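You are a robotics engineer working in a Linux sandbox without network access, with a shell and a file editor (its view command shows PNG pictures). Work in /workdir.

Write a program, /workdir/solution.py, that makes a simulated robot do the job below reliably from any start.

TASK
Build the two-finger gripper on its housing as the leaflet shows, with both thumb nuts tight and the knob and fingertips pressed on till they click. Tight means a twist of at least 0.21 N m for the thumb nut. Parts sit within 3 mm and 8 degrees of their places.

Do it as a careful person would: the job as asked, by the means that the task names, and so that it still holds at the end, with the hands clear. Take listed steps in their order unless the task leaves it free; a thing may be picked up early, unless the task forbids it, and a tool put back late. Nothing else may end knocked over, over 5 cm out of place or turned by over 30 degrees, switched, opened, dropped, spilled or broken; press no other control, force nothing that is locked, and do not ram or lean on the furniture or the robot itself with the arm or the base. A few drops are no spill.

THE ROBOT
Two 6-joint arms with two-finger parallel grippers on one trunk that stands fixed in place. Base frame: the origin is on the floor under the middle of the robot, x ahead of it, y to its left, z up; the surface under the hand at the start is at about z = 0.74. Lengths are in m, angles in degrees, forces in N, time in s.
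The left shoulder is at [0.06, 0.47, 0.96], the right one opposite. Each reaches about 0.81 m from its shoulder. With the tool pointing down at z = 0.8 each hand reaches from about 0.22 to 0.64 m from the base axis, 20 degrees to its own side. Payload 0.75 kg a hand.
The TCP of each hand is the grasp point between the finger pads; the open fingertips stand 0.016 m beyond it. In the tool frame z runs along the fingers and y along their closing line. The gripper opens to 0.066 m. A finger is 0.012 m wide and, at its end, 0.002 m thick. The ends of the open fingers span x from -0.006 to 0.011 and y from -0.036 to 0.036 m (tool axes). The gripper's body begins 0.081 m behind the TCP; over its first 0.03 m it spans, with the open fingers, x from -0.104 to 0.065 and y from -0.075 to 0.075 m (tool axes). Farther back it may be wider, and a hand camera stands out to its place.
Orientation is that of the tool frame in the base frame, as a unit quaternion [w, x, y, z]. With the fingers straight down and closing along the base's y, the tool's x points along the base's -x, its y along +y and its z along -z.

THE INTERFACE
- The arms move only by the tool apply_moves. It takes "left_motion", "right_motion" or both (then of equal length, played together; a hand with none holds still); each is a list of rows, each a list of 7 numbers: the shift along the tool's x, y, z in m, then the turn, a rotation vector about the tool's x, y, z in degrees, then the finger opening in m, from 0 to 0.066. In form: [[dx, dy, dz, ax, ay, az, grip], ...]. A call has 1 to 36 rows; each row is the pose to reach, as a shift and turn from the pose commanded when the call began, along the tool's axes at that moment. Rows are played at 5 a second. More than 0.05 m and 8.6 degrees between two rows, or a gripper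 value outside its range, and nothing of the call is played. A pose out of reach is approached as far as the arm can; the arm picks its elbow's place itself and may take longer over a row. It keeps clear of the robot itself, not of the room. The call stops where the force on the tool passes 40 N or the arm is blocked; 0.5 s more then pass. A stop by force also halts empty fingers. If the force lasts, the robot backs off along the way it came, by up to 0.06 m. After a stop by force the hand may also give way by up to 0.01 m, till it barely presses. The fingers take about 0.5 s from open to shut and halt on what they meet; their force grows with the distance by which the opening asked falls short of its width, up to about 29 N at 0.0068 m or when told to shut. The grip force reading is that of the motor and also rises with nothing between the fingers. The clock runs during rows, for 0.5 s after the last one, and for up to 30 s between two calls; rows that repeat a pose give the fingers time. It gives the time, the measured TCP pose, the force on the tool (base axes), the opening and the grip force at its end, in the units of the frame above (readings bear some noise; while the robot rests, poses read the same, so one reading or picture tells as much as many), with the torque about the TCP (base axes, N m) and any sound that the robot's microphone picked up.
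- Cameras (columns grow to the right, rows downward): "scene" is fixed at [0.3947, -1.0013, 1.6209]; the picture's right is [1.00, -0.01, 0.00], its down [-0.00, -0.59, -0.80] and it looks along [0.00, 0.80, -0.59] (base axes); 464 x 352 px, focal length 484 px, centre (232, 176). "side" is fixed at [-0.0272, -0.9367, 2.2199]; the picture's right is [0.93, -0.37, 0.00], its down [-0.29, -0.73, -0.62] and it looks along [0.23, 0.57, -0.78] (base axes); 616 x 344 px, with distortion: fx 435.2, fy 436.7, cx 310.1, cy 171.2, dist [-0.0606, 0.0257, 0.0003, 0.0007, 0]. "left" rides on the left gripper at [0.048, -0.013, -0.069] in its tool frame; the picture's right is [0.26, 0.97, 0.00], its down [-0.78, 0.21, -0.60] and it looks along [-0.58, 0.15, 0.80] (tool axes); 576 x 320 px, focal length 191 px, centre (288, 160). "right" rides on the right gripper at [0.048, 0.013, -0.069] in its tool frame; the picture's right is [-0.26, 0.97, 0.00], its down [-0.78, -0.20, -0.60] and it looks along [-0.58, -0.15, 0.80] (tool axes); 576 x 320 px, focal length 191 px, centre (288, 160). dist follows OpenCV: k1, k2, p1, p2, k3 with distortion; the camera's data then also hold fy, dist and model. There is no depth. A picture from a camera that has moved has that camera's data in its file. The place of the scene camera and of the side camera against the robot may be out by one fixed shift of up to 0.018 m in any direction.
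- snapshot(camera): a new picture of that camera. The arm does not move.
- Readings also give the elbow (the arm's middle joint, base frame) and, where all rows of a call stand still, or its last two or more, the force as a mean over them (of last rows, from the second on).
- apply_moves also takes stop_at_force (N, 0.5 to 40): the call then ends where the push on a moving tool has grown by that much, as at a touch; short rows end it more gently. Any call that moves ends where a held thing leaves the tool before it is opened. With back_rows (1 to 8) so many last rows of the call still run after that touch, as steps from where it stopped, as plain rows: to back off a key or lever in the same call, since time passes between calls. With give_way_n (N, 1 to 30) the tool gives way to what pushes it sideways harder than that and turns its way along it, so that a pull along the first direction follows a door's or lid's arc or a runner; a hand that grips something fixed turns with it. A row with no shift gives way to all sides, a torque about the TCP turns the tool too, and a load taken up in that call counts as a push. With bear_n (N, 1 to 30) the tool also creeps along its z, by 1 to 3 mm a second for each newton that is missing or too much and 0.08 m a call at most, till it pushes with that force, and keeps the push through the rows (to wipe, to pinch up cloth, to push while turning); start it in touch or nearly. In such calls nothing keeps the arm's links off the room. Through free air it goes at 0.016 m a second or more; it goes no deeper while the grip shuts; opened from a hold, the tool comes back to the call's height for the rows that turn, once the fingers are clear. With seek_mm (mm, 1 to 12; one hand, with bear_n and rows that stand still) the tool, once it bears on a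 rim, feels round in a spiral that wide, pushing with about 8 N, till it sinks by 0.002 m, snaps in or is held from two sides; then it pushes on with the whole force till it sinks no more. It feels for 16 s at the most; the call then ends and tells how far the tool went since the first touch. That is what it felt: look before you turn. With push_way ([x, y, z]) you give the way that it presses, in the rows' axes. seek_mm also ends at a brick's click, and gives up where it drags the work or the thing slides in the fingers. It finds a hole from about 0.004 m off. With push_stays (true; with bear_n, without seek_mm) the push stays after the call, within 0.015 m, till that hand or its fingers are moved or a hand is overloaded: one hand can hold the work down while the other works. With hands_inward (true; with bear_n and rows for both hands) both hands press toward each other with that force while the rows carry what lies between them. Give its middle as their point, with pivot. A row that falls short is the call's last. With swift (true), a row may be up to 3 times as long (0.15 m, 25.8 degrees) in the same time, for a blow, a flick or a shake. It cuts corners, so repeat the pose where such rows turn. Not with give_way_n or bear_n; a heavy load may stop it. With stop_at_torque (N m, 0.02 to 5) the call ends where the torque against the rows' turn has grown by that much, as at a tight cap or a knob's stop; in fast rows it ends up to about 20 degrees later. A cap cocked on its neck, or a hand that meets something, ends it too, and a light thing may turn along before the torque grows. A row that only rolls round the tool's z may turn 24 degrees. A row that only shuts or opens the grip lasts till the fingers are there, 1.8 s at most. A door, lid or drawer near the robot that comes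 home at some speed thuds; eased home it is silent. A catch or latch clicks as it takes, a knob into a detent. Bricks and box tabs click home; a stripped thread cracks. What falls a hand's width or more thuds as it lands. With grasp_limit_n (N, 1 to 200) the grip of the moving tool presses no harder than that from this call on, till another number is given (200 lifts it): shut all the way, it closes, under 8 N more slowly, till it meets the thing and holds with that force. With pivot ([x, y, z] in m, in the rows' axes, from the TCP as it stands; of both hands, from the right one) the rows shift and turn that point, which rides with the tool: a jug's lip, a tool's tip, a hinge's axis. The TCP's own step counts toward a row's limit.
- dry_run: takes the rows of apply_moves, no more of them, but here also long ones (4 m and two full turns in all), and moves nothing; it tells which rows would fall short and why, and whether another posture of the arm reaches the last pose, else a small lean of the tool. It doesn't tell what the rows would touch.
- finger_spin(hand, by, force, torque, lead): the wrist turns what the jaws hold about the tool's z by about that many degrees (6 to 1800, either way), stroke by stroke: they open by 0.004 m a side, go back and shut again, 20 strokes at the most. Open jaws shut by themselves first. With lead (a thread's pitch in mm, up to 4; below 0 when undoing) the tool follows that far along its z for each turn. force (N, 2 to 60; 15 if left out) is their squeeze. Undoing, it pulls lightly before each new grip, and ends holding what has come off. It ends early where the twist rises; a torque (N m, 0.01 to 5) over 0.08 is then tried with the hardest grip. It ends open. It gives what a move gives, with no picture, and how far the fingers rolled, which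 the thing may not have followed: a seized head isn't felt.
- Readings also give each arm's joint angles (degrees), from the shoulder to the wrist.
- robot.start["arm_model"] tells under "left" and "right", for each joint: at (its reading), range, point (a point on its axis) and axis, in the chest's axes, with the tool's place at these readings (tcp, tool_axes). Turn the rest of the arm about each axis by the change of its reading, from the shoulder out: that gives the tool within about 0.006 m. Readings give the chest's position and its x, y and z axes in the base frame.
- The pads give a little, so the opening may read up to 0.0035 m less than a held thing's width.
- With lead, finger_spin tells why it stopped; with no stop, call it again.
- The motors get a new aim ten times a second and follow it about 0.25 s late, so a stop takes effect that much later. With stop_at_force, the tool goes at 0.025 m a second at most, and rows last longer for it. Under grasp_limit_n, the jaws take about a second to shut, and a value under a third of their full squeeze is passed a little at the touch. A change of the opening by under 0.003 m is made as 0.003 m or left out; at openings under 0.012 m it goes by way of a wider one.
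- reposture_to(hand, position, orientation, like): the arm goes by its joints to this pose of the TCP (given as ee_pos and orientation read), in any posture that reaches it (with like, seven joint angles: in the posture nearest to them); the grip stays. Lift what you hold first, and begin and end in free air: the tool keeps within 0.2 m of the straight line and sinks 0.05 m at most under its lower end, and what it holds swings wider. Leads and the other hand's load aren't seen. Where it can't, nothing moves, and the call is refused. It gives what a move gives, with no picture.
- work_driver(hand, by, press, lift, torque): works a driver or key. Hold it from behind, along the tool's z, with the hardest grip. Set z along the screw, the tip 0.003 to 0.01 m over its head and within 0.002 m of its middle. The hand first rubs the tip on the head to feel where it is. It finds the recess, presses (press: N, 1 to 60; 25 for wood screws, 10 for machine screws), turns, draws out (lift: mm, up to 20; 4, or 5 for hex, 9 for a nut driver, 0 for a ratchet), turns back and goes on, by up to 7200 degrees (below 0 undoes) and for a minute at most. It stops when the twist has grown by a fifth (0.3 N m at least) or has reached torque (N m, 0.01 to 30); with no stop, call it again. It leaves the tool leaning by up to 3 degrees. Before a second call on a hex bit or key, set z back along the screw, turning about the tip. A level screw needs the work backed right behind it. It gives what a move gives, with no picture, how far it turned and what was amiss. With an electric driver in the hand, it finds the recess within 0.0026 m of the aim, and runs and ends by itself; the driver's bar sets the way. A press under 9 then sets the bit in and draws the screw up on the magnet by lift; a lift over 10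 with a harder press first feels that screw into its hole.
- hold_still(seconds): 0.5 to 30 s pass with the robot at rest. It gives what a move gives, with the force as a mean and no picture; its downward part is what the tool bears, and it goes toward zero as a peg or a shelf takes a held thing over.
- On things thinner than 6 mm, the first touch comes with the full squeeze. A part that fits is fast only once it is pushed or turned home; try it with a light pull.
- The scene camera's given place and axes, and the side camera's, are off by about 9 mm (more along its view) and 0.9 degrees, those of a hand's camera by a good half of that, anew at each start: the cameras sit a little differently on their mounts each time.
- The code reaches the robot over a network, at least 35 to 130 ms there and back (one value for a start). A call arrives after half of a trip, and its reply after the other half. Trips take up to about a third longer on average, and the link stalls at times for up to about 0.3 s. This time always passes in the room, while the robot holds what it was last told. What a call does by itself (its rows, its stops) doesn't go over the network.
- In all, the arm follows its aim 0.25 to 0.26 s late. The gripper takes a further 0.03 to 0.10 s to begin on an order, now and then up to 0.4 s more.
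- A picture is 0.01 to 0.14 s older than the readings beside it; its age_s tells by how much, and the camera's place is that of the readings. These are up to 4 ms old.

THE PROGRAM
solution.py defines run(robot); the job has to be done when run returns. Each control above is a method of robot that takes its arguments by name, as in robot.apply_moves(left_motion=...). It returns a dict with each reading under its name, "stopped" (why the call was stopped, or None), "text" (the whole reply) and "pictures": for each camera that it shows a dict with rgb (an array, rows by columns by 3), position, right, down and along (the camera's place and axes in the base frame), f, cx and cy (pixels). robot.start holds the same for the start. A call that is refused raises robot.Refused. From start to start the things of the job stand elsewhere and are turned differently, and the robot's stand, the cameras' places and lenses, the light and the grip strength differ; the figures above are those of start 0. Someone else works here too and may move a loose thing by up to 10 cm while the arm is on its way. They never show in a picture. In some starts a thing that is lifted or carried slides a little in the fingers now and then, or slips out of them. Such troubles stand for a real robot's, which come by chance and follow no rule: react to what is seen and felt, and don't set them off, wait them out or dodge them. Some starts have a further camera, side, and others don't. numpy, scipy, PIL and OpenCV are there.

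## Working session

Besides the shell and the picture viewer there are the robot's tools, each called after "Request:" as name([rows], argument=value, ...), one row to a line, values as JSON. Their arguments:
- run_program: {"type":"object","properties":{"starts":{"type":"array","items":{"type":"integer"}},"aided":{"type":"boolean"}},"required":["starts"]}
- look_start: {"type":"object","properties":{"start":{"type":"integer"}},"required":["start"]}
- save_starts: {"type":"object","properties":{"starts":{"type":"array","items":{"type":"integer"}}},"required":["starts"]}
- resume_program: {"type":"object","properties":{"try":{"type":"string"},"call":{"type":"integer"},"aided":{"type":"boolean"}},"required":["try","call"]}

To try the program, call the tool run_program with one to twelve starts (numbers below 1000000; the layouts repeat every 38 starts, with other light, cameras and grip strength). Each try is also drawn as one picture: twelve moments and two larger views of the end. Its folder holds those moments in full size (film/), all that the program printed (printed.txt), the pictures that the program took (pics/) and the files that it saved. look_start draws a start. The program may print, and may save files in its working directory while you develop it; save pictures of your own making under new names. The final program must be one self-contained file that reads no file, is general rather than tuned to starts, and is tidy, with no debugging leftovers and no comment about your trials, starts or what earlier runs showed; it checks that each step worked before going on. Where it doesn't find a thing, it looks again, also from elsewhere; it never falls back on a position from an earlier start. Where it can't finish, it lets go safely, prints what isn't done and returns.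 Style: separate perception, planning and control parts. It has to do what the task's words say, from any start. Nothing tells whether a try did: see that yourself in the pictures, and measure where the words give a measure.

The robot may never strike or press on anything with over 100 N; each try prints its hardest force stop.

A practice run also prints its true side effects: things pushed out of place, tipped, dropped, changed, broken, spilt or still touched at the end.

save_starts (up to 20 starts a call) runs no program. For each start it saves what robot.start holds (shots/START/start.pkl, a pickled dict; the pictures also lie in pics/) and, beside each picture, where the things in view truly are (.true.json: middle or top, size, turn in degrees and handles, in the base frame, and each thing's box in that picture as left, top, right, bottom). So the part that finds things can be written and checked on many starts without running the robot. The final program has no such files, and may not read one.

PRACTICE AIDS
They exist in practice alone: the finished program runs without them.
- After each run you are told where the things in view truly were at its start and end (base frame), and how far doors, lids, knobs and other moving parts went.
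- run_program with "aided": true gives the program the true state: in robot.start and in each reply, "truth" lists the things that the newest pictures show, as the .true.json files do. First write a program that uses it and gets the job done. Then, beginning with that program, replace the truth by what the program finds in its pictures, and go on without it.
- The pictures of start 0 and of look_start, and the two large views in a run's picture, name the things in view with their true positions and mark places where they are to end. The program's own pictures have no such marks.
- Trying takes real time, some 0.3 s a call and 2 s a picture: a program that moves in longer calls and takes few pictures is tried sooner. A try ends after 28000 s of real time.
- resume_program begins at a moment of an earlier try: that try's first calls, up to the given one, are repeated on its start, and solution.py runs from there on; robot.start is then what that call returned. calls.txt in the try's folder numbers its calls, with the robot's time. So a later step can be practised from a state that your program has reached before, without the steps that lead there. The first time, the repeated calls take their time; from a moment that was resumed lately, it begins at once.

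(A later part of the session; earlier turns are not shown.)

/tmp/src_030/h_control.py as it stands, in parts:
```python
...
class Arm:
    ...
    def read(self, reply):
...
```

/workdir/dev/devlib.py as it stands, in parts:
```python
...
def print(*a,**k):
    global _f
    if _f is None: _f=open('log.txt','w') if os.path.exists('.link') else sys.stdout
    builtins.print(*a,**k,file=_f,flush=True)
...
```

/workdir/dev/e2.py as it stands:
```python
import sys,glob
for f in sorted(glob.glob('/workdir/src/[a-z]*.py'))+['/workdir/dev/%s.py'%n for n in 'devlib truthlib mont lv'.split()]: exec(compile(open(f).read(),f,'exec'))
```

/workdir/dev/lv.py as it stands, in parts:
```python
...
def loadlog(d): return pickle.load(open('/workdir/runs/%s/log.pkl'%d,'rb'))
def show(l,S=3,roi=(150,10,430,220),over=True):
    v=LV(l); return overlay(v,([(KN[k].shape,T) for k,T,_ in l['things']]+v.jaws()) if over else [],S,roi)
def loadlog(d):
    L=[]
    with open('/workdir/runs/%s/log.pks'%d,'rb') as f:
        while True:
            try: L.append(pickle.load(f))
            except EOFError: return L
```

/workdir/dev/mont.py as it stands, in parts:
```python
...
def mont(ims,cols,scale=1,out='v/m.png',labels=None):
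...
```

```bash
cd /workdir; sed -n '/CHECKPOINT 11/,/CHECKPOINT 12/p' runs/030_start18/log.txt | cut -c1-330; cat dev/e4.py | head -30
```

```text
CHECKPOINT 11 call 465
INSTALL knob right lean 15 cant 0 0 w 0.022 cost 2.7 t 569
  see #108 [-1.78 -0.49 -0.28] housing 0.74
  see #109 [-0.14 -0.08  0.08] housing 0.74
  closed 21.0 21.8 [-0.44 -1.07  0.58 -0.24  0.06  0.2 ]
  see #110 [0.32 0.04 0.14] housing 0.73 knob 0.79
  in hand [-0.47  0.02 -0.04 -0.   -0.32  0.02]
  see #111 [0.76 0.3  0.05] housing 0.71 knob 0.76
  see #112 [ 0.13 -0.12 -0.06] housing 0.64 knob 0.77
  entry [ 0.18  0.71 -0.4   0.32 -0.12  0.06]
  lower 10.2/2(-0.0,0.8)-1 6.8/1(-0.2,0.5)3 6.5/4(0.3,1.6)-2 6.7/6(0.6,1.3)1r11 6.5/9(0.7,1.3)8r-7
  SEEK [ 4.82  8.83  0.49  2.69 -2.37  0.09] the right tool went since the first touch: [0.0017, 0.0046, -0.0055]
  lower 2.2/4(-0.2,3.4)-1r-5 2.2/7(0.1,3.1)2r-1 2.2/9(0.1,2.9)3r-5 1.4/12(0.5,2.2)11r18 .. 0.4/25(0.8,2.0)15r14 0.2/28(0.8,1.9)19r18 0.1/32(0.7,1.9)21r16 0.2/35(1.0,2.1)24r21 0.1/39(1.0,2.1)24r19 0.1/42(1.0,1.9)22r15 -3.7/42(-0.2,-0.6)18r7
  SANK -2.3
  see #113 [0.17 0.41 0.16] housing 0.67 knob 0.65
  DOWN [-0.31  0.38 -1.99  0.14 -0.13  0.21]
  see #114  housing 0.67
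  SEATED knob [-0.19 -0.12 -2.41] 0.53 0.42 0.41
  see #115 [0.82 0.55 0.12] housing 0.78
  lower 9.0/2(0.4,-1.1)13 9.0/4(0.9,-1.7)15r9 9.0/7(0.4,-1.3)12r3 9.0/9(0.1,-0.9)12r-0 .. 8.8/20(-0.1,-0.6)22r11 8.8/23(-0.1,-0.6)20r4 8.7/26(-0.3,-0.5)21r-1 8.6/30(-0.3,-0.6)26r6 8.6/33(-1.1,0.4)25r-3 8.6/37(-1.3,0.4)26r0 8.5/40(-1.4,0.3)28r0
  see #116  housing 0.78
  SEATED knob [-0.61 -0.71 -3.51] 0.48 0.26 0.26
  see #119  housing 0.74
  SEATED knob [-0.33 -0.11 -1.81] 0.59 0.46 0.35
  see #120  housing 0.75
  SEATED knob [-0.33 -0.11 -1.81] 0.40 0.26 0.23
SETBACK the knob did not click
  see #121 [ 0.25  0.3  -0.37] housing 0.77
  lower 9.3/2(-0.2,-0.6)6 9.2/4(-0.2,-0.6)8r-2 9.1/7(-0.1,-0.8)13r8 9.0/9(-0.2,-0.6)15r12 9.1/13(-0.5,0.1)13r1 9.1/16(-0.6,0.1)16r5 9.0/20(-0.6,-0.1)19r8 8.9/23(-0.5,-0.2)22r10 8.9/27(-1.4,0.6)17r-6 8.6/30(-0.6,-0.3)26r12 8.6/33(-0.8,-0.2)29r15
  see #122  housing 0.79
  SEATED knob [-0.86 -0.64 -3.78] 0.51 0.32 0.33
  see #125  housing 0.74 finger 0.27
  SEATED knob [-0.58 -0.08 -1.61] 0.60 0.49 0.37
  see #126  housing 0.76
  SEATED knob [-0.58 -0.08 -1.61] 0.42 0.26 0.24
SETBACK the knob did not click
  see #127 [ 0.27  0.27 -0.36] housing 0.79
  lower 9.3/2(0.8,-1.4)1 9.3/4(1.3,-2.2)8r5 9.2/7(1.3,-2.1)11r3 9.1/9(1.3,-2.1)15r7 .. 9.2/16(-0.1,-1.0)12r-5 9.1/19(-0.0,-1.2)17r8 8.9/23(0.1,-1.2)21r6 9.0/26(-0.2,-0.3)17r-3 8.9/30(-0.3,-0.4)21r2 8.8/33(-0.5,-0.5)24r4 8.5/36(-0.4,-0.6)31r8
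  see #128  housing 0.78
  SEATED knob [-1.01 -0.68 -3.37] 0.54 0.32 0.30
SETBACK the knob did not click
  see #129 [0.19 0.13 0.08] housing 0.78
  lower 8.8/1(-0.5,-0.3)0 8.6/4(-0.1,-1.2)12 8.6/6(-0.1,-1.0)10r-4 8.6/9(-0.4,-0.9)7r-8 .. 8.5/16(-0.4,-0.7)18r7 8.3/19(-0.6,-0.8)19r4 8.2/22(-1.0,-0.3)23r13 8.3/26(-1.1,-0.2)22r2 8.2/29(-1.2,-0.1)24r-0 8.1/33(-1.4,-0.2)25r1 8.0/36(-1.4,-0.1)30r6
  see #130  housing 0.78
  SEATED knob [-1.25 -1.04 -3.04] 0.56 0.33 0.32
SETBACK the knob did not click
  see #131 [-0.04  0.06 -0.17] housing 0.78
  lower 9.8/2(0.6,-0.9)-1 9.1/4(1.0,-0.8)-1 8.7/6(1.1,-1.1)12r5 8.5/8(0.5,-0.3)6r-8 .. 8.3/17(1.0,-0.9)18r8 8.2/21(0.9,-0.9)20r6 8.1/24(0.8,-0.9)22r12 8.2/28(0.6,-0.6)18r-2 8.1/31(0.3,-0.5)24r6 7.9/34(0.7,-0.9)25r2 7.9/38(0.7,-0.8)29r10
  see #132  housing 0.79
  SEATED knob [-1.45 -1.29 -1.9 ] 0.60 0.51 0.31
SETBACK the knob did not click
  see #133 [0.29 0.1  0.12] housing 0.79
    [call 645] heard: snap
  lower 9.2/-0(0.0,0.3)1 8.6/2(0.1,-0.9)3 7.6/3(0.9,-2.9)13 7.4/6(-0.0,-2.0)7r-7 2.6/3(-1.4,0.8)11 2.8/6(-0.4,0.1)16r6 1.7/8(-1.1,0.4)12r-2heard: snap
  see #134  housing 0.77
  SEATED knob [-0.87 -1.38  3.47] 0.77
CHECKPOINT 12 call 649
exec(open('/workdir/dev/e2.py').read())
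exec(open('/workdir/dev/hooks.py').read())
TK['fingertip']=FINGERTIP
class FakeRobot: pass
def job_at(run,done):
    return revive(FakeRobot(),[c for c in pickle.load(open('/workdir/runs/%s/check.pkl'%run,'rb')) if c['done']==done][0])
def plan_map(bodies,extra=(),S=1100):
    im=np.full((int(.7*S),int(1.3*S),3),235,np.uint8); px=lambda p:np.c_[(0.65-p[:,1])*S,(0.8-p[:,0])*S].round().astype(np.int32)
    for sh,T in bodies:
        for so in sh.solids: cv2.polylines(im,[cv2.convexHull(px(carry(T,so.corners)))],True,(0,0,0),1)
    for side in SHOULDERS: cv2.circle(im,tuple(px(SHOULDERS[side][None])[0].tolist()),int(.592*S),(0,150,0),1)
    for p in extra:
        for u in px(np.array(p).reshape(-1,3)): cv2.circle(im,tuple(u.tolist()),1,(255,0,0),-1)
    return im
```

```bash
cd /workdir; cat dev/pv2.py; python3 dev/pv2.py "[('030_start18',i) for i in (112,113,114,115,116,117,119,133,134)]" 3 2 "(180,90,420,300)" 0
```

```text
# pv2.py "[(run,idx),...]" cols S roi over
exec(open('/workdir/dev/e2.py').read())
a=sys.argv; items=eval(a[1]); cols=int(a[2]); S=float(a[3]); roi=eval(a[4]); over=eval(a[5]) if len(a)>5 else True
ims=[];lab=[];C={}
for r,i in items:
    if r not in C: C[r]=loadlog(r)
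    for o in ([over] if over!=2 else [False,True]): ims.append(show(C[r][i],S,roi,o)); lab.append('%s %d %s'%(r,i,C[r][i]['tag']))
mont(ims,cols,labels=lab)
```

View /workdir/v/m.png

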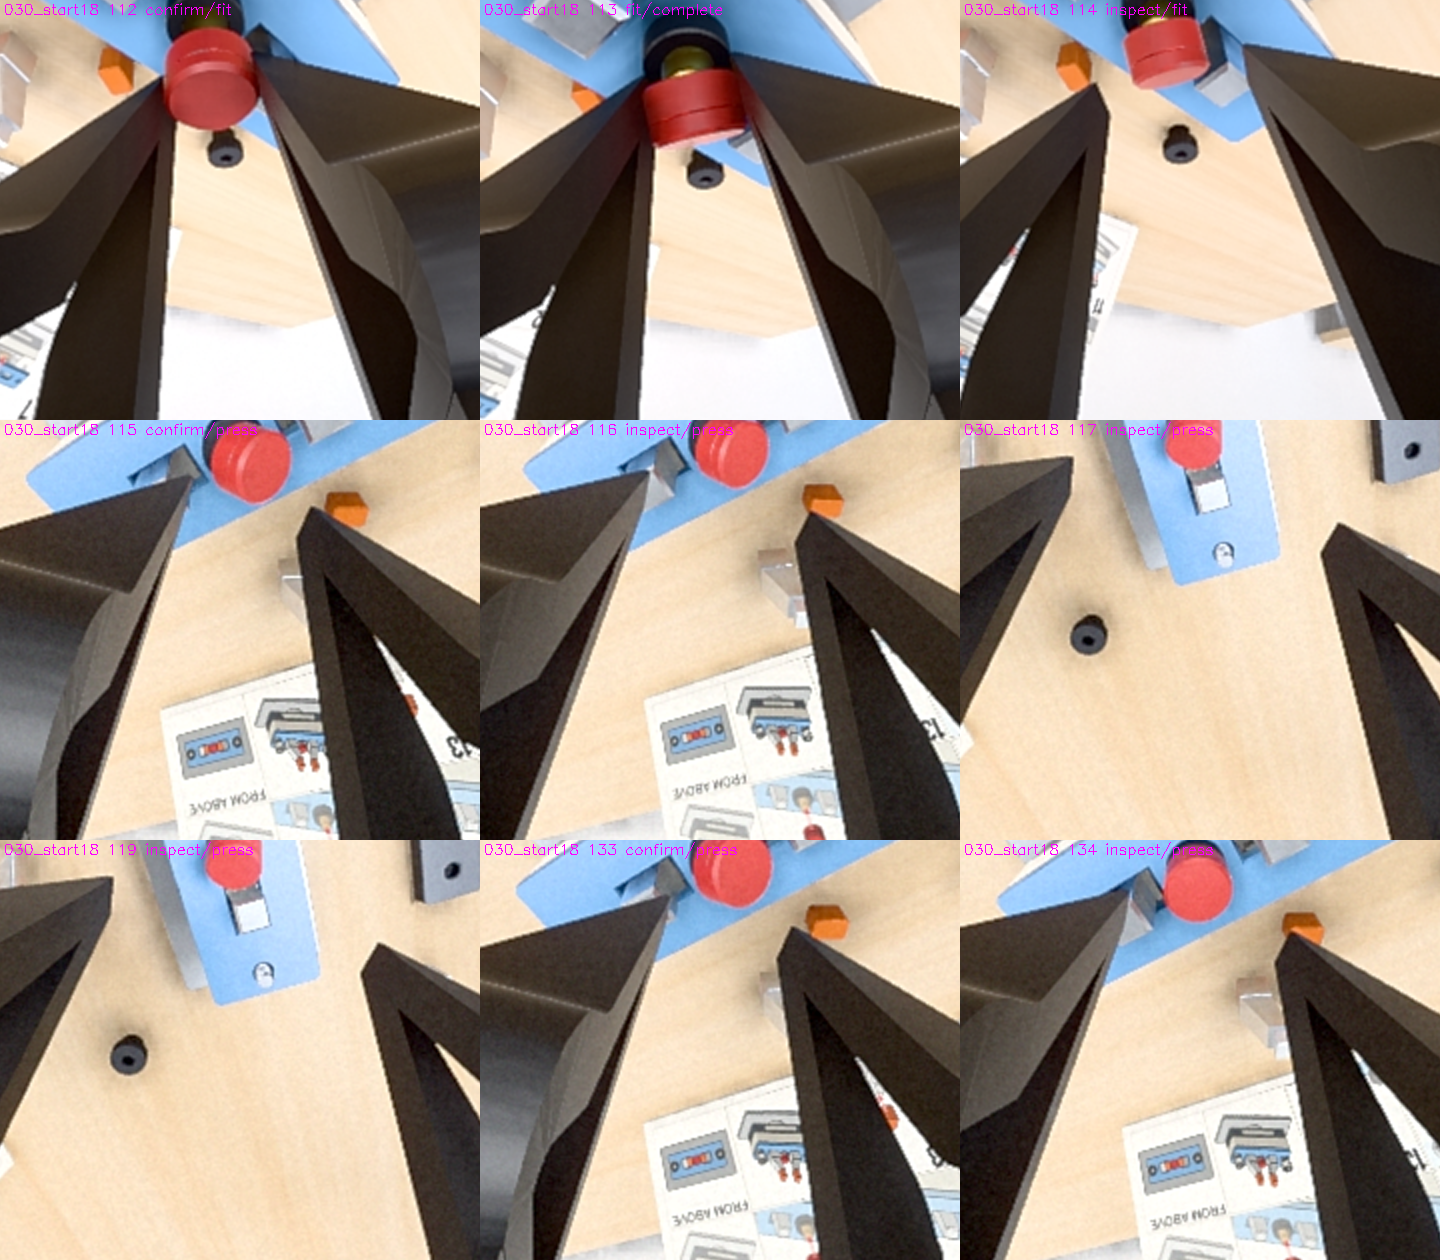

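```bash
cd /workdir; for s in 6 12 16 17 19 20 21 22 23 24; do echo == $s; sed -n '/CHECKPOINT 11/,/CHECKPOINT 12/p' runs/030_start$s/log.txt | sed -n '/INSTALL knob/,$p' | grep -E "lower|SEEK|SANK|SEATED|DOWN|in hand" | cut -c1-300; done
```

```text
== 6
  in hand [ 0.16  0.04  0.12  0.   -0.36 -0.01]
  lower 8.1/1(-0.4,-0.1)2 6.3/2(-0.5,-0.2)3 4.4/2(-0.0,-0.4)2 1.5/2(-0.5,0.2)3 0.9/4(-0.1,-0.2)5 0.8/6(0.3,-0.3)7r-0
  lower 0.8/3(0.3,-0.5)6 0.7/5(0.5,-0.8)9r0 0.5/7(0.3,-0.4)11r3 0.5/10(0.2,-0.4)14r8 0.4/13(-0.1,-0.2)14r3 0.5/17(-0.7,-0.1)14r7 0.4/20(-0.9,0.3)15r0 -0.6/23(-0.5,0.4)18r7heard: snap
  SEATED knob [ 0.05 -0.06  0.3 ] 0.81
== 12
  in hand [-0.17 -0.54 -0.23 -0.24 -0.13  0.01]
  lower 7.0/-0(0.0,1.2)2 4.4/-0(0.3,1.1)3 3.6/2(0.4,0.7)2 0.0/1(-0.2,0.2)3 -0.2/3(0.3,0.6)5 -0.2/5(0.6,0.8)9r-1
  lower -0.4/2(0.7,0.9)13 -0.3/5(0.8,1.1)10r-1 -0.3/7(0.8,1.1)10r-3 -0.4/10(0.5,0.9)12r6 -0.5/13(0.3,0.5)13r1 -0.4/17(0.2,0.3)13r0 -0.5/20(0.1,0.3)16r1 -1.3/23(-0.1,0.1)16r-2heard: snap
  SEATED knob [ 0.03  0.23 -0.66] 0.78
== 16
  in hand [-0.21 -0.1  -0.02  0.01 -0.38 -0.02]
  lower 8.1/3(0.1,0.3)2 7.7/5(0.9,1.3)2r2 5.7/5(0.1,-1.1)1r-12 5.6/7(0.1,-0.9)1r-6 1.1/5(-0.4,-1.1)1r-6 0.8/8(0.1,-0.7)4r-7 0.4/10(1.0,0.4)8r2
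  lower 0.9/3(0.4,1.1)-1 0.8/5(1.2,1.0)11r7 0.4/7(1.0,0.3)10r2 0.5/10(0.1,-0.6)4r-6 0.5/13(-0.0,-0.7)4r-9 0.5/17(0.1,-0.6)7r-10 -0.6/19(0.3,-0.6)10r-3heard: snap
  SEATED knob [ 0.1  -0.12  0.23] 0.83
== 17
  SANK -1.9
  in hand [-0.4  -0.02 -1.83  0.1  -0.19 -0.03]
  lower 6.3/-0(0.4,-0.8)0 5.8/2(1.5,-1.2)10 5.7/4(1.4,-1.1)12r-2
  SEEK [-0.81 -2.92 -0.01 -1.17 -2.09  0.33] the left tool went since the first touch: [-0.0032, -0.0006, -0.0062]
  lower 0.2/3(-1.4,-2.6)4 0.2/5(-1.4,-2.5)5r-6 0.1/8(-1.4,-2.5)7r-4 0.0/10(-1.4,-2.2)10r-2 -0.1/13(-1.4,-2.1)13r-2 -0.2/17(-1.4,-2.0)18r6 -0.4/20(-1.3,-1.4)19r4 -3.5/21(-2.5,-0.0)21r9heard: snap
  SEATED knob [ 0.02 -0.13 -1.04] 0.80
== 19
  in hand [-0.28  0.15 -0.03  0.07 -0.24 -0.  ]
  lower 6.9/1(0.1,-0.3)2 5.8/2(1.0,-0.7)6 5.3/4(1.5,-1.1)10
  SEEK [ 1.34 -0.82  0.02 -0.59 -0.49  0.7 ] the left tool went since the first touch: [-0.0002, 0.0005, -0.005]
  lower 0.4/3(0.8,-0.6)4 0.1/5(1.0,-0.7)11r4 0.2/8(0.4,-0.7)7r-4 0.2/10(0.3,-0.5)11r5 0.1/14(0.2,-0.4)13r6 -1.0/16(-0.6,0.2)17r13heard: snap
  SEATED knob [ 0.07 -0.14 -1.24] 0.82
== 20
  in hand [ 0.01  0.1   0.05 -0.   -0.26  0.  ]
  lower 7.8/0(-0.6,0.4)1 5.2/0(-0.3,-0.4)1 3.7/1(0.1,-0.5)2 0.3/0(0.2,-0.1)13 0.3/3(0.4,-0.3)10 0.3/5(0.4,-0.5)9r-6
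  lower 0.4/2(0.6,-0.7)12 0.3/5(0.6,-0.8)11r-0 -0.6/6(0.5,-0.6)16r8heard: snap
  SEATED knob [ 0.   -0.06 -0.25] 0.78
== 21
  in hand [-0.03  0.18  0.14  0.07 -0.35 -0.  ]
  lower 9.4/1(0.9,-1.2)-0 9.5/3(1.1,-1.7)-1 1.8/-2(0.6,0.1)2 0.5/1(1.2,-1.1)2 0.6/4(1.4,-1.2)7
  lower 1.6/3(0.8,-0.5)-1 0.6/4(0.8,-1.2)5r-7 0.5/7(0.6,-1.0)6r-6 0.5/9(0.6,-1.0)7r-8 0.4/13(0.3,-0.8)9r1 -0.5/15(0.4,-0.7)10r-5heard: snap
  SEATED knob [-0.18  0.36 -0.43] 0.81
== 22
  in hand [ 0.01  0.06  0.08  0.07 -0.32  0.  ]
  lower 6.5/-2(-0.2,0.1)-1 6.3/2(0.7,-0.6)1 5.9/4(0.5,-0.4)8r-1
  SEEK [ 0.97  0.99 -0.32 -1.17 -1.17  0.06] the left tool went since the first touch: [-0.001, 0.0026, -0.0014] heard: snap stopped in row 2 (left hand): it sank and bears again, or is held from
  SEATED knob [-0.08 -0.01 -0.2 ] 0.80
== 23
  in hand [-0.27 -0.09  0.1  -0.07 -0.39 -0.01]
  lower 6.4/-0(-0.3,-0.1)2 6.1/2(-0.3,0.1)3 1.3/-0(-0.5,-0.3)2 1.0/2(0.0,0.2)4 0.8/4(0.5,1.1)8r2
  lower 0.7/2(0.4,0.9)10 0.7/5(0.8,1.3)11r3 0.6/7(0.6,1.1)12r3 0.8/10(-0.3,0.1)9r-1 0.6/13(-0.1,0.2)14r3 0.5/17(-0.2,0.1)12r-2 -0.4/19(-0.2,-0.1)16r10heard: snap
  SEATED knob [ 0.01  0.22 -1.06] 0.74
== 24
  in hand [-0.2  -0.22  0.08 -0.04 -0.83 -0.01]
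  lower 7.8/1(-0.6,1.5)2 4.9/1(0.8,0.7)2 1.7/-0(0.8,1.0)2 0.5/1(0.8,1.3)3 0.2/3(1.3,1.8)12
  lower 0.4/2(0.8,1.0)3 0.1/5(1.7,1.7)11r3 -0.0/7(1.4,1.5)12r1 -0.0/9(1.2,1.2)11r2 0.0/13(0.7,1.0)11r0 0.0/17(0.3,0.6)14r7 -0.1/20(0.3,0.6)15r0 -0.2/23(0.3,0.6)16r6 -1.3/26(0.3,0.3)19r6heard: snap
  SEATED knob [ 0.01 -0.04 -0.3 ] 0.80
```

```bash
cd /workdir; sed -n '1,/CHECKPOINT 0/p' runs/030_start6/log.txt | cut -c1-200; sed -n '/CHECKPOINT 15/,$p' runs/030_start6/log.txt | grep -vE "see #|stroke" | cut -c1-200 | head -50; for s in 7 12 16 17 18 19 20 21 22 23 24; do grep -m1 "CHECKPOINT 0" runs/030_start$s/log.txt; done | tr '\n' ' '
```

```text
  find finger 37 e0.36 c0.43 [526.97 -79.83] 20 e0.32 c0.28 [638.57  68.41]
  find finger 37 e0.36 c0.43 [526.97 -79.83] 20 e0.32 c0.28 [638.57  68.41]
  again finger 65 e0.46 c0.53 [528.26 -78.14] True
  again finger 12 e0.54 c0.52 [445.14 327.62] True
  enter finger 0.29 0.27/146 0.21/151 0.57/40 0.54/46 0.41/69 0.37/69
  again finger 22 e0.32 c0.16 [639.14  68.1 ] False
  again finger 11 e0.53 c0.49 [443.38 324.42] True
  enter finger 0.24 0.25/147 0.25/133 0.17/160 0.54/45 0.47/64
  find finger 23 e0.33 c0.15 [638.97  68.09] 12 e0.35 c0.29 [ 538.09 -296.87]
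  again finger 25 e0.35 c0.08 [639.06  68.26] False
  again finger 8 e0.26 c0.22 [ 540.34 -288.62] False
  again finger 7 e0.47 c0.26 [312.74 119.46] True
  enter finger 0.28 0.24/155 0.27/179 0.26/141 0.37/84 0.29/144 0.37/94
  find finger 20 e0.34 c0.03 [639.21  68.09] 11 e0.52 c0.44 [446.89 333.53]
  again finger 27 e0.36 c0.10 [639.14  68.26] False
  again finger 14 e0.60 c0.61 [444.26 326.9 ] True
  enter finger 0.26 0.18/157 0.25/133 0.27/162 0.55/45 0.38/68 0.37/67
  again finger 16 e0.44 c0.34 [445.62 320.74] True
  enter finger 0.33 0.23/108 0.44/137 0.24/114 0.51/60 0.28/74
CHECKPOINT 0 call 241
CHECKPOINT 15 call 938
MOVE thumb nut right lean 36 cant 0 0 w 0.027 cost 18.1 t 1218
  closed 26.9 23.2 [-0.37 -0.04 -0.49 -0.29  0.77 -0.29]
  in hand [-0.02 -0.07  0.33 -0.07  0.6   0.01]
  lower 3.1/1(1.2,0.5)2 -0.0/0(-0.2,0.0)2 -0.0/3(0.0,1.1)12 -0.0/5(0.1,1.0)13r-7
INSTALL thumb nut left lean 0 cant 0 0 w 0.027 cost 0.3 t 1497
  closed 26.9 22.7 [-0.06  0.1  -0.38  0.12  0.08 -0.1 ]
  in hand [-0.08  0.2   0.19  0.27  0.48 -0.01]
  entry [ 0.48 -0.13  0.29  0.01  0.01  0.11]
  lower 9.0/2(1.0,-1.0)3 5.4/1(0.8,0.1)4 5.3/3(0.9,-0.0)9
  DOWN [ 0.86 -0.03  5.28  0.14  0.2   0.16]
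  SEATED thumb nut [-0.04 -0.07  5.22] 0.76
STROKES left 0 [200. -88.]
    [call 1038] stopped in row 3 (left hand): the torque grew by the amount asked
  run down 1735 gap -0.6
  tighten 0.29 idle [0.02 0.01 0.02 0.02 0.03 0.02 0.03 0.01 0.01] 4:M0.21 e0.6 F10 | 9:M0.26 e0.7 F5 | 14:M0.19 e0.6 F5 | 19:M0.27 e0.5 F5 | 24:M0.31 e0.5 F4
CHECKPOINT 16 call 1068
  find finger 25 e0.32 c0.43 [640.17  68.49] 14 e0.43 c0.25 [494.81 220.01]
  again finger 29 e0.35 c0.24 [639.54  68.18] False
  again finger 14 e0.74 c0.13 [488.9  213.78] True
  enter finger 0.36 0.46/155 0.28/150 0.29/88
  again finger 14 e0.55 c0.16 [497.62 140.9 ] True
  enter finger 0.36 0.50/51 0.38/164 0.32/150
MOVE finger right lean 15 cant 0 0 w 0.02 cost 4.0 t 1791
  closed 19.1 22.6 [ 0.04  0.28  0.2   0.06 -0.12 -0.2 ]
  in hand [ 0.17  0.04 -0.04  0.   -0.08 -0.21]
  lower 2.3/0(2.6,-1.6)2 0.6/1(0.8,-1.1)2 0.5/4(1.2,0.3)7
INSTALL finger left lean 0 cant 0 0 w 0.02 cost 1.1 t 1894
  closed 19.1 22.7 [-0.42  0.41  0.2  -0.06 -0.17  0.06]
  in hand [-0.15  0.05 -0.35  0.19  0.14 -0.11]
  SANK 2.0
  entry [-0.32  0.12 -0.72  0.1  -0.11 -0.01]
  lower 17.3/-0(0.1,0.2)-0 13.7/-1(0.0,0.1)1 10.5/-1(-0.0,0.1)-2 7.3/-1(0.6,-0.4)2 4.1/-1(0.5,-0.2)2 2.5/1(0.8,-1.0)3 0.2/1(0.9,-0.9)3 -0.2/3(1.1,-1.2)9
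  DOWN [ 0.66 -0.58 -0.12 -0.   -0.2  -0.1 ]
  SEATED finger [ 0.56  0.26 -0.22] 0.74
CHECKPOINT 17 call 1192
Traceback (most recent call last):
  File "solution.py", line 2592, in run
    try: job.build()
         ~~~~~~~~~^^
  File "solution.py", line 2209, in build
    self.complete(seat)
    ~~~~~~~~~~~~~^^^^^^
  File "solution.py", line 2231, in complete
    cell.find_lost((seat.kind, HOUSING, HOLDER))
    ~~~~~~~~~~~~~~^^^^^^^^^^^^^^^^^^^^^^^^^^^^^^
  File "solution.py", line 1971, in find_lost
    survey.add(self.sweep(height + 0.02, swing))
               ~~~~~~~~~~^^^^^^^^^^^^^^^^^^^^^^
  File "solution.py", line 1902, in sweep
CHECKPOINT 0 call 76 CHECKPOINT 0 call 69 CHECKPOINT 0 call 69 CHECKPOINT 0 call 75 CHECKPOINT 0 call 75 CHECKPOINT 0 call 82 CHECKPOINT 0 call 69 CHECKPOINT 0 call 69 CHECKPOINT 0 call 88 CHECKPOINT 0 call 76 CHECKPOINT 0 call 76 
```

```bash
cd /workdir; sed -n '/^class Thing/,$p' src/e_vision.py
```

```text
class Thing:
    """A part or fixture. Its pose is kept against its parent: the table (None), an arm or another thing."""

    def __init__(self, kind, slot):
        self.kind, self.shape, self.slot = kind, kind.shape, slot
        self.parent, self.local, self.lost = None, np.eye(4), True
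        self.least, self.rim, self.clicked, self.searches = FAIR, 0.0, False, 0

    def gone(self):
        return self.lost or isinstance(self.parent, Thing) and self.parent.gone()

    def middle(self):
        return carry(self.pose(), self.shape.middle)

    def pose(self, view=None):
        if self.parent is None:
            return self.local
        return (view.tool if view and view.arm is self.parent else self.parent.pose()) @ self.local


class Fit:
    """How well a thing's edges agreed with a picture."""

    def __init__(self, seen=0.0, quality=0.0):
        self.seen, self.quality = seen, quality


class Scene:
    """Keeps the things' poses and the arms' calibration, with their joint covariance."""

    SCALES = ((40, 18.0), (24, 10.0), (14, 5.0), (7, 2.5), (4, 1.2), (3, 0.8))
    JOINT_DOUBT = np.radians([1.2, 1.0, 1.0, 2.5, 1.5, 2.5])
    JOINT_DRIFT = np.radians([0.01, 0.02, 0.03, 0.04, 0.04, 0.03])
    JOINT_FLEX = np.radians([0.07, 0.12, 0.16, 0.18, 0.2, 0.14])

    def __init__(self, arms):
        self.arms, self.things = arms, []
        self.fixtures, self.table = [(PLATFORM, frame(TABLE * UP))], None
        self.slots = {arm: np.arange(18).reshape(3, 6) + 18 * k for k, arm in enumerate(arms)}
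        self.P = np.diag(np.tile(np.r_[self.JOINT_DOUBT, self.JOINT_FLEX, spread(4.5, 0.6)], len(arms)) ** 2)
        self.last_posture = {arm: arm.q.copy() for arm in arms}

    def add(self, kind):
        """A new thing, lost until it is given a pose."""
        self.things.append(Thing(kind, np.arange(6) + len(self.P)))
        self.P = np.pad(self.P, (0, 6))
        return self.things[-1]

    def standing(self, but=()):
        """Shapes and poses of the things that no hand holds."""
        return [(t.shape, t.pose()) for t in self.things if not t.gone() and t not in but and t.parent not in self.arms]

    def put(self, thing, parent, local, doubt):
        """Sets a thing's pose anew."""
        thing.parent, thing.local, thing.lost = parent, local, False
        self.P[thing.slot], self.P[:, thing.slot] = 0, 0
        self.loosen(thing, doubt)

    def loosen(self, thing, doubt, about=None):
        """Allows for a thing having moved. The doubt may be given in another frame, placed in that of its parent."""
        about = frame(thing.local[:3, 3]) if about is None else about
        M = twist_map(about[:3, :3], about[:3, 3], thing.local[:3, 3]) * doubt
        self.P[np.ix_(thing.slot, thing.slot)] += M @ M.T

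    def hand_over(self, thing, parent):
        """Gives a thing another parent where it stands."""
        pose, base = thing.pose(), parent.pose() if parent else np.eye(4)
        F = np.eye(len(self.P))
        F[thing.slot] = twist_map(base[:3, :3].T, 0 * UP, 0 * UP) @ (self.motion(thing, pose[:3, 3]) - self.motion(parent, pose[:3, 3]))
        self.P = F @ self.P @ F.T
        thing.parent, thing.local = parent, inverse(base) @ pose

    def with_load(self, thing):
        """A thing's shape together with that of the parts that it carries."""
        load = [solid.moved(t.local) for t in self.things if t.parent is thing and not t.lost for solid in t.shape.solids]
        return Shape(*thing.shape.solids, *load) if load else thing.shape

    def motion(self, body, centre, view=None):
        """The twist of a thing or an arm's tool about centre for each entry of the state."""
        M = np.zeros((6, len(self.P)))
        if isinstance(body, Thing):
            M = self.motion(body.parent, centre, view)
            pose = body.pose(view)
            M[:, body.slot] = twist_map(pose[:3, :3] @ body.local[:3, :3].T, pose[:3, 3], centre)
        elif body is not None:
            q = view.q if view and view.arm is body else body.q
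            M[:, self.slots[body][:2].ravel()] = np.tile(jacobian(body.side, q + body.offsets, centre), 2)
        return M

    def shift(self, x):
        for arm, (bias, flex, mount) in self.slots.items():
            arm.offsets, arm.flex = arm.offsets + np.degrees(x[bias] + x[flex]), arm.flex + np.degrees(x[flex])
            arm.mount = twisted(arm.mount, x[mount], arm.mount[:3, 3])
        for thing in self.things:
            thing.local = twisted(thing.local, x[thing.slot], thing.local[:3, 3])

    def _correct(self, A, error, doubt):
        gain = self.P @ A.T @ np.linalg.inv(A @ self.P @ A.T + np.diag(doubt ** 2))
        self.shift(gain @ error)
        self.P = self.P - gain @ A @ self.P
        self.P = (self.P + self.P.T) / 2

    def sight(self, thing, pose, view):
        """Stands a thing on the table where a view shows it, as unsure of that as of the camera's pose."""
        yaw = 4 if thing.kind.period or 45 < tilt_of(pose) < 135 else 0.01
        self.put(thing, None, pose, spread([30, 30, 0.05], [0.02, 0.02, 3 * yaw]))
        self.align(thing, pose, view, spread(2, yaw))

    def align(self, thing, pose, view, doubt):
        """Takes in that a view shows a thing at that place on the table, and turned that way."""
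        centre, level = thing.pose()[:3, 3], [0, 1, 5]
        A = self.motion(thing, centre) - self.motion(view.arm, centre, view)
        self._correct(A[level], twist_between(thing.pose(), pose, centre)[level], doubt[level])

    def bodies(self, view, but=None):
        return [(t.shape, t.pose(view)) for t in self.things if t is not but and not t.gone()] + view.jaws()

    def _model(self, view, targets):
        """For the targets' twists against the camera: their poses, Jacobian and what the state leaves unexplained."""
        poses = [target.pose(view) if isinstance(target, Thing) else view.jaws()[target][1] for target in targets]
        shapes = [target.shape if isinstance(target, Thing) else view.jaws()[target][0] for target in targets]
        A, wobble, noise, centres = [], [], np.zeros((6 * len(targets),) * 2), []
        for k, (target, shape, pose) in enumerate(zip(targets, shapes, poses)):
            body = target if isinstance(target, Thing) else view.arm
            centre = carry(pose, shape.middle)
            camera = self.motion(view.arm, centre, view)
            camera[:, self.slots[view.arm][2]] = twist_map(view.tool[:3, :3], view.eye, centre)
            A.append(self.motion(body, centre, view) - camera)
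            rides = body is view.arm or body.parent is view.arm
            wobble.append(twist_map(np.eye(3), view.tool[:3, 3], centre) * spread(0.12, 0.04) * (not rides))
            distance, ray = np.linalg.norm(centre - view.eye), unit(centre - view.eye)
            blur = 0.25 * distance / view.focal + 0.05 * MM
            block = np.diag(np.repeat([blur, blur / shape.radius], 3) ** 2)
            block[:3, :3] += np.outer(ray, ray) * (1.2 * blur * distance / shape.radius) ** 2
            noise[6 * k:6 * k + 6, 6 * k:6 * k + 6] = block
            centres.append(centre)
        wobble = np.vstack(wobble)
        return shapes, poses, centres, np.vstack(A), noise + wobble @ wobble.T

    def _fit(self, view, targets):
        """Fits the targets from coarse to fine; moves the state and returns what it takes to finish or undo that."""
        moved, extra = np.zeros(len(self.P)), np.zeros((len(targets), 6))
        fits, probes = [Fit() for _ in targets], [None] * len(targets)
        scales = None
        while scales is None or scales:
            view.refresh()
            shapes, poses, centres, A, noise = self._model(view, targets)
            S = A @ self.P @ A.T + noise
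            if scales is None:
                doubts = [view.focal * np.sqrt(np.trace(S[6 * k:6 * k + 3, 6 * k:6 * k + 3]) / 3 + np.trace(
                    S[6 * k + 3:6 * k + 6, 6 * k + 3:6 * k + 6]) * shapes[k].radius ** 2 / 12) / np.linalg.norm(c - view.eye)
                    for k, c in enumerate(centres)]
                scales = [s for s in self.SCALES if s[1] <= max(1.6 * max(doubts), 1.3)] + [self.SCALES[-1]]
            reach, sigma = scales.pop(0)
            rates = []
            for k, target in enumerate(targets):
                pose, probes[k] = twisted(poses[k], extra[k], centres[k]), None
                if sigma <= max(2.5 * doubts[k], 2.5):
                    others = [b for b in self.bodies(view, target) if b[0] is not shapes[k] or isinstance(target, Thing)]
                    chosen = visible_samples(view, shapes[k], pose, others)
                    if len(chosen) >= 6:
                        probes[k] = Probe(view, shapes[k], pose, chosen[::2] if sigma > 2 and len(chosen) > 150 else chosen, reach)
                rates.append(probes[k] and probes[k].rates(centres[k]))
            prior, r = np.linalg.inv(S), extra.copy()
            for _ in range(6):
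                H, b = prior.copy(), -prior @ A @ moved
                for k, (probe, J) in enumerate(zip(probes, rates)):
                    if probe:
                        found, weight = probe.match(J @ (r[k] - extra[k]), sigma)
                        fits[k] = Fit(probe.weights.sum(), weight.sum() / probe.weights.sum())
                        weighted = J.T * (weight * 0.35 / sigma ** 2)
                        H[6 * k:6 * k + 6, 6 * k:6 * k + 6] += weighted @ J
                        b[6 * k:6 * k + 6] += weighted @ (found + J @ extra[k])
                    else:
                        fits[k] = Fit()
                r = np.linalg.solve(H, b).reshape(-1, 6)
            pull = prior @ (r.ravel() + A @ moved)
            step = self.P @ A.T @ pull - moved
            self.shift(step)
            moved, extra = moved + step, (noise @ pull).reshape(-1, 6)
        gain = self.P @ A.T
        return fits, self.P - gain @ (prior - prior @ np.linalg.solve(H, prior)) @ gain.T

    def state(self):
        return ([(a.offsets, a.flex, a.mount) for a in self.arms], [(t.parent, t.local, t.lost) for t in self.things],
                self.P.copy(), dict(self.last_posture))

    def restore(self, state):
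        for arm, calibration in zip(self.arms, state[0]):
            arm.offsets, arm.flex, arm.mount = calibration
        for thing, (parent, local, lost) in zip(self.things, state[1]):
            thing.parent, thing.local, thing.lost = parent, local, lost
        self.P, self.last_posture = state[2].copy(), dict(state[3])

    def in_view(self, view, within):
        near = [t for t in self.things if not t.gone() and t.parent not in [a for a in self.arms if a is not view.arm]]
        middles = [carry(t.pose(view), t.shape.middle) for t in near]
        return [t for t, m in zip(near, middles) if np.linalg.norm(m - view.eye) < within + 2 * t.shape.radius
                and view.contains(view.project(m), -view.focal * t.shape.radius / np.linalg.norm(m - view.eye))]

    def follow(self, arm, q):
        """Lets what was learnt of an arm's flex in one posture fade on the way to another."""
        if q is self.last_posture[arm]:
            return
        travel = np.abs(q - self.last_posture[arm]).sum() + 1
        self.last_posture[arm] = q
        keep, (bias, flex, _) = np.exp(-travel / 50), self.slots[arm]
        arm.offsets, arm.flex = arm.offsets - (1 - keep) * arm.flex, keep * arm.flex
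        self.P[flex] *= keep
        self.P[:, flex] *= keep
        self.P[flex, flex] += (1 - keep ** 2) * self.JOINT_FLEX ** 2
        self.P[bias, bias] += self.JOINT_DRIFT ** 2 * travel / 60

    def trial(self, view, thing, local, doubt, about=None):
        """How a thing would fit a view if it began at another pose with more doubt, and the pose that it would end at."""
        before = self.state()
        thing.local = local
        self.loosen(thing, doubt, about)
        fit, local = self._fit(view, [0, 1, thing])[0][2], thing.local
        self.restore(before)
        view.refresh()
        return fit, local

    def track(self, view, part):
        """Follows a held part that has slid along the pads or swung between them."""
        down = -view.tool[2, :3] * [1, 0, 1]
        pads = frame(PAD, turn([0, np.arctan2(down[0], down[2]), 0]))
        sinking, swinging = spread([0, 0, 2.5], 0), spread([1, 0.1, 2.5], [0.7, 6, 0.7])
        steady, local = self.trial(view, part, part.local, sinking, pads)
        if steady.seen < 10:
            return
        if steady.quality > part.least and abs((local - part.local)[:3, 3] @ down) > 1.2 * MM:
            note('  SANK %.1f' % ((local - part.local)[:3, 3] @ down * 1e3)) #D
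            self.loosen(part, sinking, pads)
        best = steady.quality + 0.1, None
        for drop, swing in [(d, s) for d in (0, 5, -5, 10) for s in (0, 14, -14, 28, -28)]:
            if best[0] > 0.78:
                break
            fit, slid = self.trial(view, part, twisted(local, np.r_[drop * MM * down, 0, np.radians(swing), 0], PAD), swinging, pads)
            twist = twist_between(local, slid, PAD)
            score = (fit.quality * min(fit.seen / (0.7 * steady.seen), 1)
                     - 0.004 * np.linalg.norm(twist[:3]) / MM - 0.15 * abs(twist[4]))
            if score > best[0] and fit.quality > part.least:
                best = score, slid
        if best[1] is not None:
            note('  SLID %.2f %.2f' % (steady.quality, best[0]), mmdeg(twist_between(part.local, best[1], PAD))) #D
            part.local = best[1]
            self.loosen(part, swinging / 2, pads)

    def catch(self, view, thing):
        """Widens the doubt about a thing, and about the arm, where a view shows it farther off than expected."""
        doubt = spread([2.5, 2.5, 0], [0, 0, 2 if thing.kind.period else 0])
        steady = self.trial(view, thing, thing.local, 0 * doubt)[0]
        if steady.seen and steady.quality < SURE:
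            before, flex = self.state(), self.slots[view.arm][1]
            self.P[flex, flex] += (2 * self.JOINT_FLEX) ** 2
            self.loosen(thing, doubt)
            if self.trial(view, thing, thing.local, 0 * doubt)[0].quality < max(steady.quality + 0.08, thing.least):
                self.restore(before)
            else: #D
                note('  CAUGHT', thing.kind.name, '%.2f' % steady.quality) #D

    def observe(self, view, things=None):
        """Takes a picture in. Things that don't fit it are left as they were. Returns the fit of each."""
        self.follow(view.arm, view.q)
        view.refresh()
        targets = [0, 1] + list(self.in_view(view, 0.28) if things is None else things)
        before, results = self.state(), {}
        while targets:
            fits, P = self._fit(view, targets)
            results.update(zip(targets, fits))
            good = [t for t, fit in zip(targets, fits) if fit.quality >= getattr(t, "least", FAIR) or not fit.seen]
            if len(good) == len(targets):
                self.P = (P + P.T) / 2
                break
            self.restore(before)
            targets = [t for t in good if results[t].seen]
        view.refresh()
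        return results
```

```bash
cd /workdir; cat dev/rs.py; cat dev/tv.py | head -30; cat > /tmp/q.py <<'E'
exec(open('/workdir/dev/e2.py').read())
L=loadlog('030_start6'); p=np.array([0.638,0.065,0.77]); out=[]
for i,e in enumerate(L[:80]):
    T=e['T']; c=(p-T[:3,3])@T[:3,:3]
    if c[2]>0.03:
        u=c[:2]/c[2]*e['f']+[288,160]
        if 20<u[0]<556 and 20<u[1]<300 and np.linalg.norm(c)<0.33: out.append((i,e['side'],round(np.linalg.norm(c),2),u.round()))
print(out)
ims=[];lab=[]
for i,s,d,u in out[:16]:
    x=int(np.clip(u[0],60,516));y=int(np.clip(u[1],60,260))
    ims.append(show(L[i],3,(x-60,y-60,x+60,y+60),False)); lab.append('%d %s %.2f'%(i,s,d))
mont(ims,4,labels=lab)
E
python3 /tmp/q.py
```

```text
exec(open('/workdir/dev/e4.py').read())
def replay_views(run,tags=('survey/build',),upto=None):
    r=FakeRobot(); r.start=pickle.load(open('/workdir/runs/%s/start.pkl'%run,'rb')); cell=Cell(r); V=[]
    with open('/workdir/runs/%s/log.pks'%run,'rb') as f:
        while True:
            l=pickle.load(f)
            if l['tag'] not in tags: break
            a=cell.arms[l['side']]; a.read(l['reply']); V.append(View(dict(l['pic'],rgb=cv2.imdecode(l['jpg'],1)),a))
    return cell,V
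# tv.py run "x,y,z" [n] : crops of the logged pictures nearest to a point
exec(open('/workdir/dev/e2.py').read())
ims=[];lab=[]
for run,p,n in eval(sys.argv[1]):
    L=loadlog(run); p=np.array(p); c=[]
    for i,l in enumerate(L[:eval(sys.argv[2]) if len(sys.argv)>2 else None]):
        v=LV(l); u=v.project(p)
        if (p-v.eye)@v.T[:3,2]>0 and v.contains(u,10) and not hidden_by(v.eye,p[None],v.jaws(),0)[0]: c.append((np.linalg.norm(p-v.eye),i,u))
    for d,i,u in sorted(c,key=lambda x:x[0])[:n]:
        im=cv2.getRectSubPix(LV(L[i]).rgb,(90,90),tuple(map(float,u))); ims.append(cv2.resize(im,None,fx=2.9,fy=2.9,interpolation=cv2.INTER_CUBIC)); lab.append('%s #%d %.2f'%(run[4:],i,d))
mont(ims,6,labels=lab)
[(7, 'left', np.float64(0.3), array([270., 193.])), (8, 'left', np.float64(0.28), array([228., 148.])), (21, 'right', np.float64(0.32), array([451., 129.])), (26, 'right', np.float64(0.27), array([62., 75.])), (29, 'left', np.float64(0.3), array([98., 53.])), (31, 'left', np.float64(0.31), array([454.,  91.])), (33, 'right', np.float64(0.31), array([364., 175.])), (38, 'left', np.float64(0.19), array([281.,  96.])), (39, 'left', np.float64(0.19), array([278.,  94.])), (40, 'left', np.float64(0.19), array([278.,  99.])), (51, 'left', np.float64(0.31), array([226., 170.])), (52, 'left', np.float64(0.29), array([190., 105.])), (65, 'right', np.float64(0.33), array([516.,  27.])), (70, 'left', np.float64(0.18), array([282., 100.])), (71, 'left', np.float64(0.19), array([278.,  92.])), (72, 'left', np.float64(0.19), array([279.,  97.]))]
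```

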